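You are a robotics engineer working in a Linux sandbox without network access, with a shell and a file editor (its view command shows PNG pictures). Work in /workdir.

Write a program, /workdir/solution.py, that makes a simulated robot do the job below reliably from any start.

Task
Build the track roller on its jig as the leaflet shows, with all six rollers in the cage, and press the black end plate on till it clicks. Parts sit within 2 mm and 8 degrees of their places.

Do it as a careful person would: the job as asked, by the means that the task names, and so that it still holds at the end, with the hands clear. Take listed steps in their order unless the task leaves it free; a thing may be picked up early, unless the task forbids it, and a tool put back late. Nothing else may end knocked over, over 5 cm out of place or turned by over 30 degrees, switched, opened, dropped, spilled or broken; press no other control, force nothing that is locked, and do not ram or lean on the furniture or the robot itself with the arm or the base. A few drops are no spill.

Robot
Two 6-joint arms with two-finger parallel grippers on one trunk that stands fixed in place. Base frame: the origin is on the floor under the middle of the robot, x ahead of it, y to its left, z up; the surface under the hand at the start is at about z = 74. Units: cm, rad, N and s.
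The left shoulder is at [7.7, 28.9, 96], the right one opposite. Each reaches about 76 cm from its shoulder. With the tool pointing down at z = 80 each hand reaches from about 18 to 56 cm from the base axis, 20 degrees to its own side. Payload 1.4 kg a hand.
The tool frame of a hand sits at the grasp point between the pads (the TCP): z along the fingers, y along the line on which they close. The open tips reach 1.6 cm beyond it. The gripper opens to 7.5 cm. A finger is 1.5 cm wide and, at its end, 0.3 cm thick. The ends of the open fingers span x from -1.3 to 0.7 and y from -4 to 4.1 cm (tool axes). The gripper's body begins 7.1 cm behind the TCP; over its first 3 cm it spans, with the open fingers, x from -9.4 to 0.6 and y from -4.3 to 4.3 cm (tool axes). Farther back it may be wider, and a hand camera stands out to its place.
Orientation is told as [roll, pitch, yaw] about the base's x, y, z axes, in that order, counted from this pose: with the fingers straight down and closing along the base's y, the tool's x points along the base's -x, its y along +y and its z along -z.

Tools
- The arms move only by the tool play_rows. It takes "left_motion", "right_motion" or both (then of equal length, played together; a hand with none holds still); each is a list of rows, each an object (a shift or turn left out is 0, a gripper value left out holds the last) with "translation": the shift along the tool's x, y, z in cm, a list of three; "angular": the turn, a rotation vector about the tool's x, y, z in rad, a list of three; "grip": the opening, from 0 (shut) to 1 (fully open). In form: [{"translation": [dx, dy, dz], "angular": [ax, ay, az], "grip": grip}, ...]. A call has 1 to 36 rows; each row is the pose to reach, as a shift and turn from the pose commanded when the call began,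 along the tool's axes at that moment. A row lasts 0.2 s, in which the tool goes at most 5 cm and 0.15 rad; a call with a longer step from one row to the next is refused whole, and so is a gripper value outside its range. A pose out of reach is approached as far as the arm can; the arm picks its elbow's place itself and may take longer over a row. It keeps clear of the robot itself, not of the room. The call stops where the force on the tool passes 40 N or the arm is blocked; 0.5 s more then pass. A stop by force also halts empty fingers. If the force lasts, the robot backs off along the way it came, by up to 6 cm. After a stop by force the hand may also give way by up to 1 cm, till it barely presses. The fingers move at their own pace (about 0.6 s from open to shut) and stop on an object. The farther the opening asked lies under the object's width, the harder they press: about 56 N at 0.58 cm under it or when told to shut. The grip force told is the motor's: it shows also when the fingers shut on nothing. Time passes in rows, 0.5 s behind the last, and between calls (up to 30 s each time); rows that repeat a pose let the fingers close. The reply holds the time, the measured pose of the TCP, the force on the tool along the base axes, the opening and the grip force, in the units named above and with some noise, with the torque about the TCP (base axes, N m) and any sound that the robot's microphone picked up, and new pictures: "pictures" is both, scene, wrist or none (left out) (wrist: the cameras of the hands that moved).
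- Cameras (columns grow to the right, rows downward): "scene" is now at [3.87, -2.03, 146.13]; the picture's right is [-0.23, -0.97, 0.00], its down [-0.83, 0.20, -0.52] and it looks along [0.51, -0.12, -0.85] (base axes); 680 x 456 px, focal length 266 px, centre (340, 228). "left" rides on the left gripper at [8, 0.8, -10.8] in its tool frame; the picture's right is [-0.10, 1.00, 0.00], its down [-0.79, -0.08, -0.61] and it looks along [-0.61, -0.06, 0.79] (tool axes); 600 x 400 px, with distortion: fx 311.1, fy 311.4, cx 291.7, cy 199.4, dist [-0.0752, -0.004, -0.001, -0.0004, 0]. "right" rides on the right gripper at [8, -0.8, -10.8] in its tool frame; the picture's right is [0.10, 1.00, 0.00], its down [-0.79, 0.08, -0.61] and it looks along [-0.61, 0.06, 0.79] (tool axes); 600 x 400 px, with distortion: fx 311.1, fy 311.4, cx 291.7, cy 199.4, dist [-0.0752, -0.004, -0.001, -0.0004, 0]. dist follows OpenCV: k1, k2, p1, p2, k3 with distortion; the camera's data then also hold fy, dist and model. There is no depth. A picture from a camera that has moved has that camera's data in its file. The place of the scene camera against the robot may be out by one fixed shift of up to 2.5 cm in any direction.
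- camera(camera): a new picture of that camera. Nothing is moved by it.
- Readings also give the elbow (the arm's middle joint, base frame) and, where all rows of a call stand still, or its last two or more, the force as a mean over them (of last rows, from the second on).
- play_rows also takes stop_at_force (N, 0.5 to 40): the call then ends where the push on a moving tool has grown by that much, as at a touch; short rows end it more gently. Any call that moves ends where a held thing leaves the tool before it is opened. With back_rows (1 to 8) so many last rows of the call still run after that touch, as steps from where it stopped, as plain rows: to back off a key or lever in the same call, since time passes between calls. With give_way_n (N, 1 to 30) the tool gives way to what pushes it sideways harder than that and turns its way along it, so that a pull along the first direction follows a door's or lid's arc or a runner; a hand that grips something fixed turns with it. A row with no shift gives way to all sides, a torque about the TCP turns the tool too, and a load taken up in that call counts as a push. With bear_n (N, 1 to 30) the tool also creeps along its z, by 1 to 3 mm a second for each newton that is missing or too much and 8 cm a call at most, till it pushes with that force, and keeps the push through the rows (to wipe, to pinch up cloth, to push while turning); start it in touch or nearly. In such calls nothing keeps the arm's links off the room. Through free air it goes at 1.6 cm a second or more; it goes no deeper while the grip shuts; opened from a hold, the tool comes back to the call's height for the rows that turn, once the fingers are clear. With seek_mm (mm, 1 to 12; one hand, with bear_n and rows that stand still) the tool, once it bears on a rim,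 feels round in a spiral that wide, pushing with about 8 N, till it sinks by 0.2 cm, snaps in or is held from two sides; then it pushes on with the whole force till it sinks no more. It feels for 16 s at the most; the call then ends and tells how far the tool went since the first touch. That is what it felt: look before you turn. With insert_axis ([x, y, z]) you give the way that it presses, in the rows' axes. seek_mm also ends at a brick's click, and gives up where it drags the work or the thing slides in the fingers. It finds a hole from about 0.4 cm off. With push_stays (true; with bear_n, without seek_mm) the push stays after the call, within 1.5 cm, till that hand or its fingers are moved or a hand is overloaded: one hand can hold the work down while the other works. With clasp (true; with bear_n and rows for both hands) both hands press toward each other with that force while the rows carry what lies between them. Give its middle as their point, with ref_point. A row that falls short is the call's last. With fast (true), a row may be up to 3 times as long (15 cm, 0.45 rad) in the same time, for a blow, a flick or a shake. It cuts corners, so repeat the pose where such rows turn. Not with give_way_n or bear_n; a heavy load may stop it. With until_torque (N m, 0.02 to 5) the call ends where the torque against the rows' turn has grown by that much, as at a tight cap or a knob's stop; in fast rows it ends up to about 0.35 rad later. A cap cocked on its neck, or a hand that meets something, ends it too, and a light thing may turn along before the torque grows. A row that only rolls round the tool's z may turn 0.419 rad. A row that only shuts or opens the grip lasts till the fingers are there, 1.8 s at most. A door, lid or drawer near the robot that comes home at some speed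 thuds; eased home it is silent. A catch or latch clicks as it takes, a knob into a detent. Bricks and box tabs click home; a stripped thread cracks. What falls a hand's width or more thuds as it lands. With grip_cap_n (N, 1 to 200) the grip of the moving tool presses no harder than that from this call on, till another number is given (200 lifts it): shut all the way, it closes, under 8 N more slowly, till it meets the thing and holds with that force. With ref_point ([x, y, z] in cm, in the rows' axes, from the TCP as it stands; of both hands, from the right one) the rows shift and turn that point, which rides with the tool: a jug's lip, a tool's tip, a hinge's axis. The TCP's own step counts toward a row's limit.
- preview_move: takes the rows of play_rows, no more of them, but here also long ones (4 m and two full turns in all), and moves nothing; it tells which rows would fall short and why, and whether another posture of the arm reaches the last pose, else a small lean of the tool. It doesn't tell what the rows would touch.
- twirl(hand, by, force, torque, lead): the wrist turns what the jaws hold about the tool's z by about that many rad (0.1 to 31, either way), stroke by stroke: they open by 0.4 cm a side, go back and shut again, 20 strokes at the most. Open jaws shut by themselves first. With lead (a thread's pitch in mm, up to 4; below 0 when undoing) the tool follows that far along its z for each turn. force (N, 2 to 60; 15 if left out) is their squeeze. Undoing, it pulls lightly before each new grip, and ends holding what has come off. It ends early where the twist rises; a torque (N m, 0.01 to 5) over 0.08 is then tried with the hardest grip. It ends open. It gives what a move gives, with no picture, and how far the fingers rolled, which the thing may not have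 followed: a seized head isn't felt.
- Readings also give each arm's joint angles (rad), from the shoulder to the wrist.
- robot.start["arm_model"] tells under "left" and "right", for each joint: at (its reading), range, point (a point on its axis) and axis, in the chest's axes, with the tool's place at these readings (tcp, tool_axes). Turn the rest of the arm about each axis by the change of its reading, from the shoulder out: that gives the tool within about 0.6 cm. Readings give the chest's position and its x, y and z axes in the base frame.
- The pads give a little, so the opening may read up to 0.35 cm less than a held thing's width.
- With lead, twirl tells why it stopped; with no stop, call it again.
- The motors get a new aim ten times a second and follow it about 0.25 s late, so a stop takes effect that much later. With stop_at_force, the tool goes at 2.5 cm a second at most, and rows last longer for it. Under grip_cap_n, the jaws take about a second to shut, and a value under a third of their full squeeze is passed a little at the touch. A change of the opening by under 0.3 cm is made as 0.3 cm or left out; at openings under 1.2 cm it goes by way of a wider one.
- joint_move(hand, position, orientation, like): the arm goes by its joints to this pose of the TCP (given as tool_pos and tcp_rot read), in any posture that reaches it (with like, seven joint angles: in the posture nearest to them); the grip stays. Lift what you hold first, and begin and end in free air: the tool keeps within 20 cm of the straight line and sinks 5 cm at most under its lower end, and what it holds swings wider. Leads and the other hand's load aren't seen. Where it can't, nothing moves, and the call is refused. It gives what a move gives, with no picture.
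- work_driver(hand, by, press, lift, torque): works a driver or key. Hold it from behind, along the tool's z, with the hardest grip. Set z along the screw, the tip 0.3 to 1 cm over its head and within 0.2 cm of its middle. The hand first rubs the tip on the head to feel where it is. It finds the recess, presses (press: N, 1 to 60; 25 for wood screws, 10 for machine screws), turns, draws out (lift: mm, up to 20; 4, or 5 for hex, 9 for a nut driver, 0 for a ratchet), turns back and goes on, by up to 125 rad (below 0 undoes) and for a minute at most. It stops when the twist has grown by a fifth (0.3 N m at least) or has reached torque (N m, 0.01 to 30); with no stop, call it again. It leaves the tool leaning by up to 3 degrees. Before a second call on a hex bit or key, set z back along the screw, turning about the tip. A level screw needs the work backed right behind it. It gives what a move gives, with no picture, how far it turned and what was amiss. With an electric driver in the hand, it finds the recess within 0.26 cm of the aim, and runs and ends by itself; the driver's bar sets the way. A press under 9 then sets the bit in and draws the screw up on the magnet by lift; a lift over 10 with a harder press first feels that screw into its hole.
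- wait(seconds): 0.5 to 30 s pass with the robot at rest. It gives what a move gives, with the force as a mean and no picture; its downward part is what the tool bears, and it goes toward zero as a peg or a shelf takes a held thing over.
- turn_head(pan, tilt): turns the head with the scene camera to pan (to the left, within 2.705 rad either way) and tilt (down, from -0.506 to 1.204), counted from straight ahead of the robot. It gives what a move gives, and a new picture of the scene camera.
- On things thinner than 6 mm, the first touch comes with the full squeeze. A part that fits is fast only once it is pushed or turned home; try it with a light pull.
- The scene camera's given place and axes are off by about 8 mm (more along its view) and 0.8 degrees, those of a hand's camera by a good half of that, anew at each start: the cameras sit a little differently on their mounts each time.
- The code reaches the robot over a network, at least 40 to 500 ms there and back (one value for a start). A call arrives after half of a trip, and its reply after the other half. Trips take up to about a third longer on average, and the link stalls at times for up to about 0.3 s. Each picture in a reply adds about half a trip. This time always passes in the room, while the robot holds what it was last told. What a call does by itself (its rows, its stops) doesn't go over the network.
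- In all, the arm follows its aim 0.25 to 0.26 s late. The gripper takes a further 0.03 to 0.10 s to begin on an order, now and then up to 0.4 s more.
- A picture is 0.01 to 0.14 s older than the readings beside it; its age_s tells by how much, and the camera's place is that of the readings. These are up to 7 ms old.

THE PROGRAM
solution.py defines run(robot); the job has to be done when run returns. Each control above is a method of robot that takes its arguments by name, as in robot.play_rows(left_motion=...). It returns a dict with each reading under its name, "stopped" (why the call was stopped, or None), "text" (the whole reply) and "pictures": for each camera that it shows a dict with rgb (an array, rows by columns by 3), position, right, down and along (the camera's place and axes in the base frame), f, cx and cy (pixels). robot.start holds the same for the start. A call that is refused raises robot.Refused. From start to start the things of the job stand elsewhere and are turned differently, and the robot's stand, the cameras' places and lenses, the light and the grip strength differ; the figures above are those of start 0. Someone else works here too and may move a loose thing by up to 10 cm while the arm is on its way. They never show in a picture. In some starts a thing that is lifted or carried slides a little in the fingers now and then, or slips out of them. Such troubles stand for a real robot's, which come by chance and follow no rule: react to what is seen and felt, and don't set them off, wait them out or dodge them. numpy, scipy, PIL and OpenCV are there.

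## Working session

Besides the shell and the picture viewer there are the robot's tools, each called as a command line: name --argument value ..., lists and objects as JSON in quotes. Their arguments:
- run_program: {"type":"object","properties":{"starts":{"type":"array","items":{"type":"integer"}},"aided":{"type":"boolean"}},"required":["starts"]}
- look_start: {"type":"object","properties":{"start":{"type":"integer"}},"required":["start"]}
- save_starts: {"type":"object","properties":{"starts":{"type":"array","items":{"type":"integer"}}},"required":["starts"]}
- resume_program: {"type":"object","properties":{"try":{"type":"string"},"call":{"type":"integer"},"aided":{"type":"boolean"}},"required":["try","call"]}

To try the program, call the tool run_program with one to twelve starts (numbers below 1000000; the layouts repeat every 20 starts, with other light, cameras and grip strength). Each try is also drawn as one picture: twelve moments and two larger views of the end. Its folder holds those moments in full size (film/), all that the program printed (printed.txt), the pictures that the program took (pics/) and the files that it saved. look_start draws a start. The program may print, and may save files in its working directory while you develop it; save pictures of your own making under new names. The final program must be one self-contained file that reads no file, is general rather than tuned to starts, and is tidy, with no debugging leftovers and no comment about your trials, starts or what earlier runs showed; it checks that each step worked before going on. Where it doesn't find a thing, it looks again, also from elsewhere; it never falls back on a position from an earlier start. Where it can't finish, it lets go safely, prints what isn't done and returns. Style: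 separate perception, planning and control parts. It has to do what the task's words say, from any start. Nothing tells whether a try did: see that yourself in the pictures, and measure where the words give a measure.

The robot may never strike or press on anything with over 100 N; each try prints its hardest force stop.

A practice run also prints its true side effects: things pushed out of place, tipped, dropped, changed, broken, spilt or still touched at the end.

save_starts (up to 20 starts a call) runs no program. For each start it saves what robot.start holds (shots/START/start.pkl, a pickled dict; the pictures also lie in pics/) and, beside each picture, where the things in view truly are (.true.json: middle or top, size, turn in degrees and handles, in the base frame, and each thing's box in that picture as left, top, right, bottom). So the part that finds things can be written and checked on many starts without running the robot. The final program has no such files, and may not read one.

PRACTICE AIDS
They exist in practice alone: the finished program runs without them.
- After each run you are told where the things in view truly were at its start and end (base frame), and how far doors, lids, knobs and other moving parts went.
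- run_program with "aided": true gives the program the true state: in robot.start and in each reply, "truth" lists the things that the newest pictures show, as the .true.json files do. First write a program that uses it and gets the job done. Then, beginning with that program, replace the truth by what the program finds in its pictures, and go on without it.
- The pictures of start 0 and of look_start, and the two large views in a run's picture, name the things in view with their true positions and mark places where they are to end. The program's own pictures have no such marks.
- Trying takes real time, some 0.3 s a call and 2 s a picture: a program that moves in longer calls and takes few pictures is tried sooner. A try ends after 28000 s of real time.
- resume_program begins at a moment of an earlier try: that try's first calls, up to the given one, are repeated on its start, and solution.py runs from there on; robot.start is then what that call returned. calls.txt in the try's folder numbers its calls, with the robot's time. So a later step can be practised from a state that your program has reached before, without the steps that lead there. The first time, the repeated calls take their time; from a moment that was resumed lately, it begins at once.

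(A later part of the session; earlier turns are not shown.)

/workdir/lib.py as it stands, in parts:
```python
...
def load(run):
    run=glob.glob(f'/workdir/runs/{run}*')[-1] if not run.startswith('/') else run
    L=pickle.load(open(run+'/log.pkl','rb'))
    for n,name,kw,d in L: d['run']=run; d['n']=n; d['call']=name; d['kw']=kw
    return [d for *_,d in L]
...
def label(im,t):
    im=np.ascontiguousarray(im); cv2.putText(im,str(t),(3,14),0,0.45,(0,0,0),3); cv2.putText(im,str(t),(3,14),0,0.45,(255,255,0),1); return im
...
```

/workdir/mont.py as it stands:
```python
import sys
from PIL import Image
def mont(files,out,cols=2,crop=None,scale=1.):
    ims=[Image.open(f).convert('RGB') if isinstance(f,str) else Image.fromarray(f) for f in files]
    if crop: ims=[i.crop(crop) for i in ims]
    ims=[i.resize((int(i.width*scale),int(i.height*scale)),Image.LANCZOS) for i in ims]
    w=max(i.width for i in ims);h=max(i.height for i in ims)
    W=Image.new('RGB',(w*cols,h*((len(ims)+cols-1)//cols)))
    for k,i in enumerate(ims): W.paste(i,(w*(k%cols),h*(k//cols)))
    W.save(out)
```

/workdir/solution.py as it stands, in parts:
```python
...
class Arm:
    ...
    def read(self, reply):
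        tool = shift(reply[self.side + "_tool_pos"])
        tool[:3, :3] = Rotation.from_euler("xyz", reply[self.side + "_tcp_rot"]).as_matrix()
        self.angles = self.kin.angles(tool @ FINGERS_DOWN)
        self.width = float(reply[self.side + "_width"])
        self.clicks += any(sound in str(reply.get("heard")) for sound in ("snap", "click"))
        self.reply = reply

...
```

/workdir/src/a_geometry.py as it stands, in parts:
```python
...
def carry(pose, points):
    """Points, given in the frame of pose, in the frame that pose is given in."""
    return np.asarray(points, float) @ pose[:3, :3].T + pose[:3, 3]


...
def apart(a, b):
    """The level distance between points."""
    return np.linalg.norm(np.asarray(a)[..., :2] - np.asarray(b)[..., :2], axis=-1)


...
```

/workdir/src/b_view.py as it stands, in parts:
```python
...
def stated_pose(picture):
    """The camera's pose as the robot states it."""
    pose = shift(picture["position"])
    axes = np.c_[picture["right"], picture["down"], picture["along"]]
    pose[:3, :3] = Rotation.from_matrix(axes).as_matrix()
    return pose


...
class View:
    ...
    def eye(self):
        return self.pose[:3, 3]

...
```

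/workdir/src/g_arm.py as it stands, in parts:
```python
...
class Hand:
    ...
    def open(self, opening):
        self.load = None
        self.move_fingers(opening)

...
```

```bash
cd /workdir; sed -i 's/18:None/18:(38.8,-6.5)/' six.py; python six.py 055; cat > t104.py <<'E'
# grips that are not followed by an alignment over the jig, in unaided runs
from lib import *
import os
AX={0:(43.8,-6.5),1:(43.8,-1.5),2:(33.8,-1.5),3:(33.8,-1.5),4:(33.8,-6.5),5:(43.8,3.5),6:(33.8,-11.5),7:(38.8,3.5),8:(38.8,-6.5),9:(38.8,-1.5),10:(43.8,8.5),11:(43.8,8.5),12:(33.8,8.5),13:(33.8,8.5),14:(48.8,3.5),15:(43.8,8.5),16:(38.8,-1.5),17:(42.6,5.2),18:(38.8,-6.5),19:(33.8,-1.5)}
def mount(side):
    s=1 if side=='left' else -1; T=np.eye(4); T[:3,:3]=np.array([[-.1*s,1,0],[-.79,-.08*s,-.61],[-.61,-.06*s,.79]]).T; T[:3,3]=(8,.8*s,-10.8); return T
ims=[]
for run in sorted(sum((glob.glob('runs/%s*'%a) for a in sys.argv[1:]),[])):
    s=int(run.split('start')[1]); ax=np.r_[AX[s%20],74]; P=[]
    for f in sorted(glob.glob(run+'/pics/*[tT].json'),key=lambda f:int(os.path.basename(f).split('_')[0])):
        p=json.load(open(f)); T=stated_pose(p)@np.linalg.inv(mount(f.split('_')[-1][:-5])); P.append((f[:-4]+'png',carry(T,1.6*Z),T[:3,:3]))
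    grips=0; odd=[]
    for a,b,c,d in zip(P,P[1:],P[2:],P[3:]+P[-1:]):
        if a[1][2]-b[1][2]>0.8 and apart(a[1],b[1])<2.5 and np.abs(a[2]-b[2]).max()<0.15 and b[1][2]<77.3 and apart(b[1],ax)>2.0:
            grips+=1
            if not (apart(c[1],ax)<4.5 and c[1][2]<84 and np.abs(c[2]-d[2]).max()<0.2 and apart(d[1],ax)<4.5):
                odd.append(os.path.basename(b[0])[:3])
                ims+=[label(cv2.resize(np.array(Image.open(x[0]).convert('RGB'))[:300,150:450],(130,130)),'%d/%s'%(s,os.path.basename(x[0])[:3])) for x in (b,c)]
    print(s,'grips',grips,odd)
mont(ims,'b.png',14)
E
python t104.py 054 055
```

```text
2400 grips 10 []
2403 grips 10 []
2406 grips 10 []
2412 grips 16 ['099', '160', '255', '444', '510', '608']
2413 grips 12 ['293', '405']
2414 grips 13 ['166', '206', '468']
2417 grips 12 ['539']
2418 grips 12 ['257', '377']
2421 grips 13 ['105', '217', '482']
2425 grips 11 []
2429 grips 11 ['104']
2439 grips 11 ['104']
2502 grips 12 ['186', '236']
2504 grips 10 []
2507 grips 16 ['104', '130', '155', '358', '435', '547']
2508 grips 12 ['164', '255']
2510 grips 12 ['105', '130']
2511 grips 13 ['103', '158', '231']
2515 grips 11 ['331']
2516 grips 10 []
```

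View /workdir/a.png

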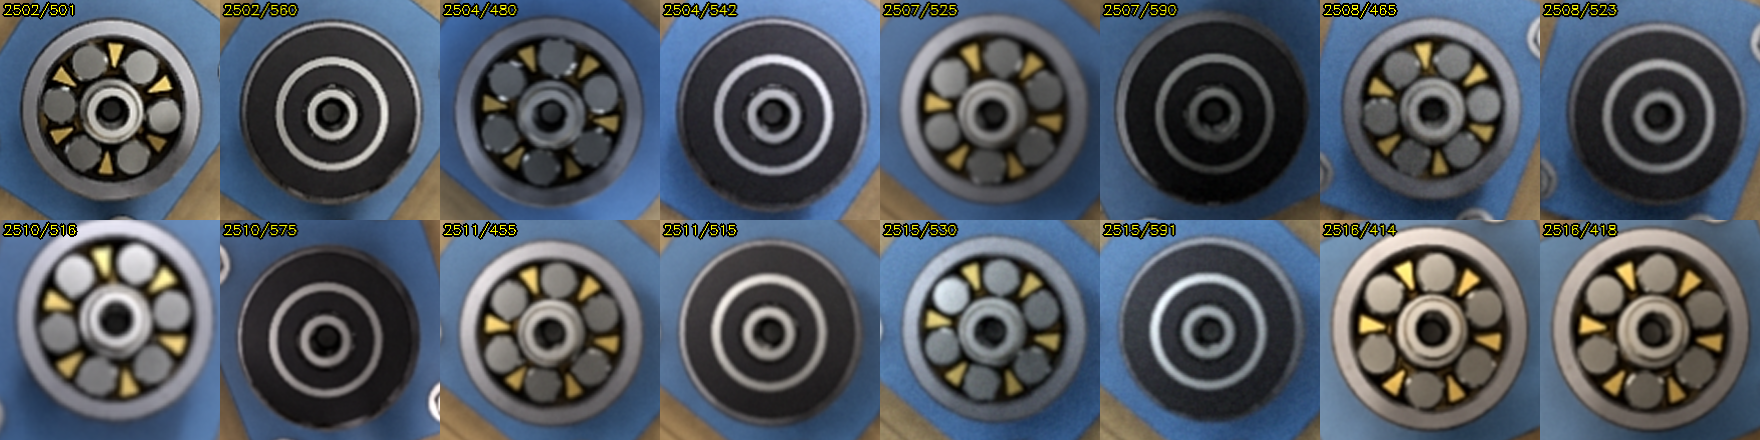

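View /workdir/b.png

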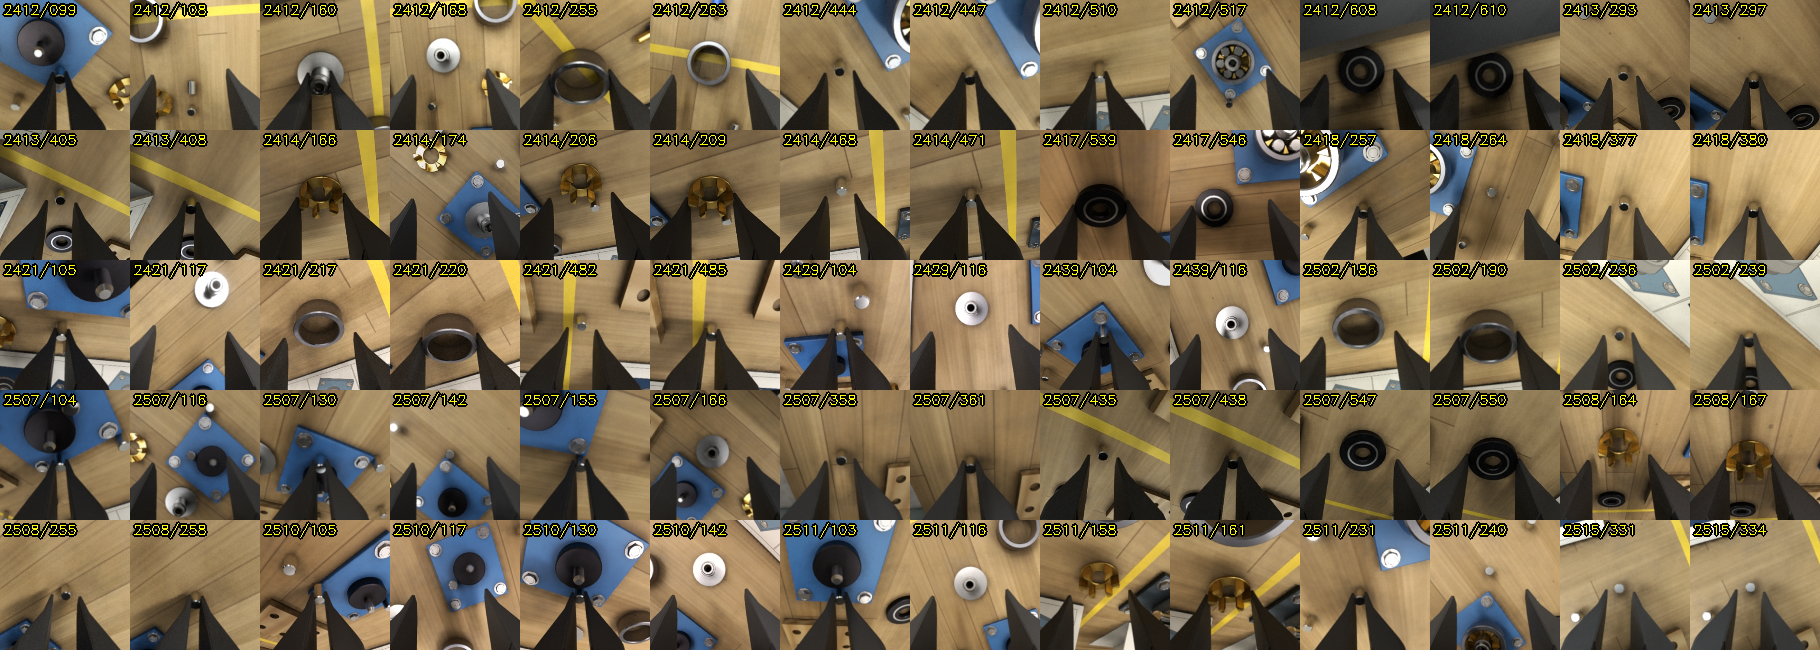

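```bash
cd /workdir; python - <<'E'
from lib import *
import os
ims=[]
for run,a,b in (('054_start2418',248,282),('055_start2511',222,258),('055_start2516',470,600),('055_start2515',122,250)):
    fs=[f for f in sorted(glob.glob('runs/%s/pics/*.png'%run)) if a<=int(os.path.basename(f).split('_')[0])<=b]
    ims+=[label(cv2.resize(np.array(Image.open(f).convert('RGB'))[:400,100:500],(140,140)),run[-4:]+'/'+os.path.basename(f)[:3]) for f in fs]
print(len(ims)); mont(ims,'a.png',12)
E
```

```text
46
```

View /workdir/a.png

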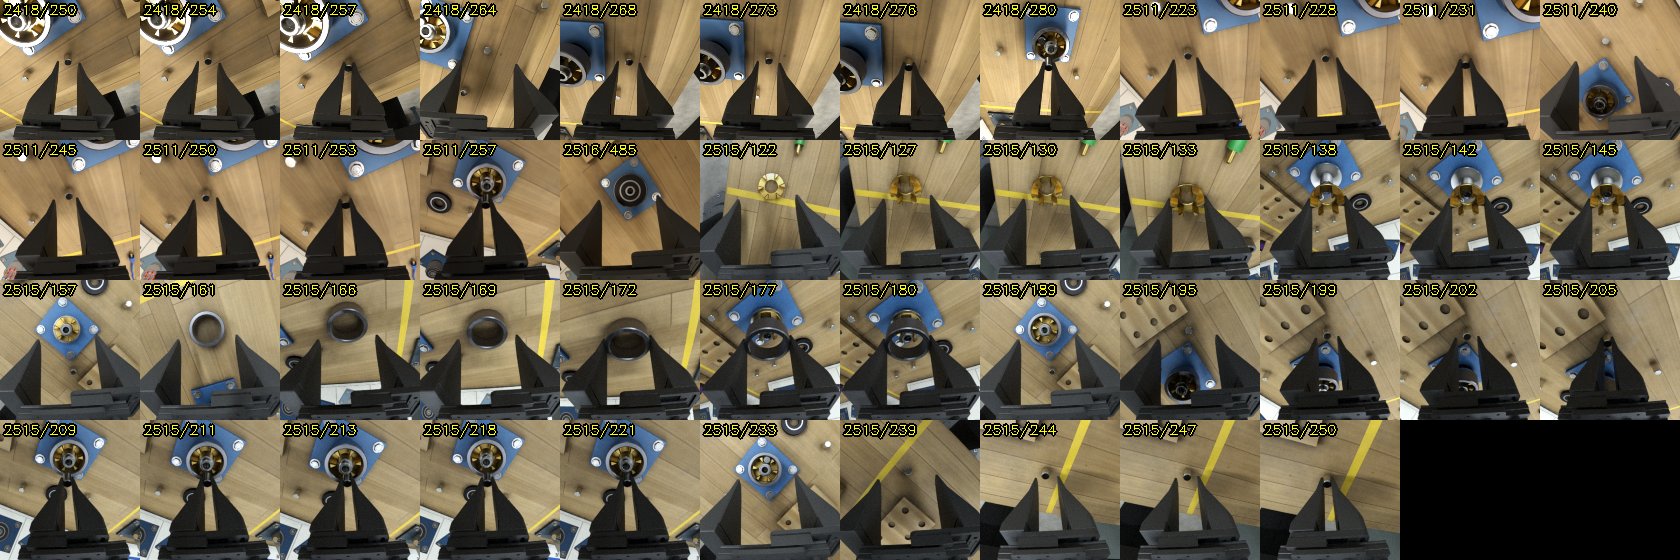

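```bash
cd /workdir; cmp solution.py bak/final_e.py && cmp solution.py runs/054_start2400/solution.py && cmp solution.py runs/055_start2516/solution.py && echo same; sed -n 1,45p solution.py; grep -n -i "dbg\|truth\|pickle\|trial\|earlier\|layout\|todo\|\bopen(.*['\"]\|np.load\|imread\|sleep" solution.py; grep -n "print(" solution.py; grep -n "^# [A-Z]" solution.py; python - <<'E'
import ast,re
s=open('/workdir/solution.py').read(); t=ast.parse(s)
names=[n.name for n in ast.walk(t) if isinstance(n,(ast.FunctionDef,ast.ClassDef))]+[a.asname or a.name for n in ast.walk(t) if isinstance(n,(ast.Import,ast.ImportFrom)) for a in n.names]+[x.id for n in t.body if isinstance(n,ast.Assign) for tt in n.targets for x in ast.walk(tt) if isinstance(x,ast.Name)]
print('unused:',[n for n in names if len(re.findall(r'\b'+n+r'\b',s))<2])
E
```

```text
same
"""Builds the track roller on its jig: race, cage, tyre, six rollers, end plate.

Lengths are in cm and angles in rad. Poses are 4 x 4 matrices. The room's frame is
the base frame, tied to the jig, so that both arms and all cameras agree on it.
"""
from copy import copy
from dataclasses import dataclass
from functools import cached_property, partial
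from itertools import product

import cv2
import numpy as np
from scipy import ndimage
from scipy.optimize import least_squares
from scipy.spatial.transform import Rotation

# ======================================================================================
# Geometry
# ======================================================================================

X, Y, Z = np.eye(3)
TABLE = 74.0
FINGERS_DOWN = np.diag([-1.0, 1.0, -1.0, 1.0])


def shift(offset):
    """The pose(s) that shift by offset."""
    offset = np.asarray(offset, float)
    pose = np.zeros(offset.shape[:-1] + (4, 4)) + np.eye(4)
    pose[..., :3, 3] = offset
    return pose


def turn(axis, angle):
    """The pose(s) that turn about coordinate axis 0, 1 or 2."""
    angle = np.asarray(angle, float)
    pose = np.zeros(angle.shape + (4, 4)) + np.eye(4)
    i, j = (axis + 1) % 3, (axis + 2) % 3
    pose[..., i, i] = pose[..., j, j] = np.cos(angle)
    pose[..., j, i] = np.sin(angle)
    pose[..., i, j] = -np.sin(angle)
    return pose


def nudge(step):
2991:        print(f"Nothing is done: {trouble}.")
2995:        print("The track roller is built.")
2997:        print(f"Not done: {trouble}; {job.undone()}.")
3001:        print(f"The hands are not clear: {trouble}.")
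18:# Geometry
215:# Perception: pictures
362:# Perception: fitting outlines
365:# An outline has a row for each point of an edge, in the thing's own frame: the point,
520:# Perception: the jig
602:# Perception: the robot itself
725:# Perception: the parts
728:# A part's frame lies in the middle of its underside, with z along its axis. The cage's
938:# Perception: the bench
1303:# Perception: close looks
1502:# Perception: parts that have fallen askew
1693:# Planning
2093:# Control: moving the arms
2360:# Control: looking for things
2574:# Control: handling parts
2818:# The job
unused: []
```

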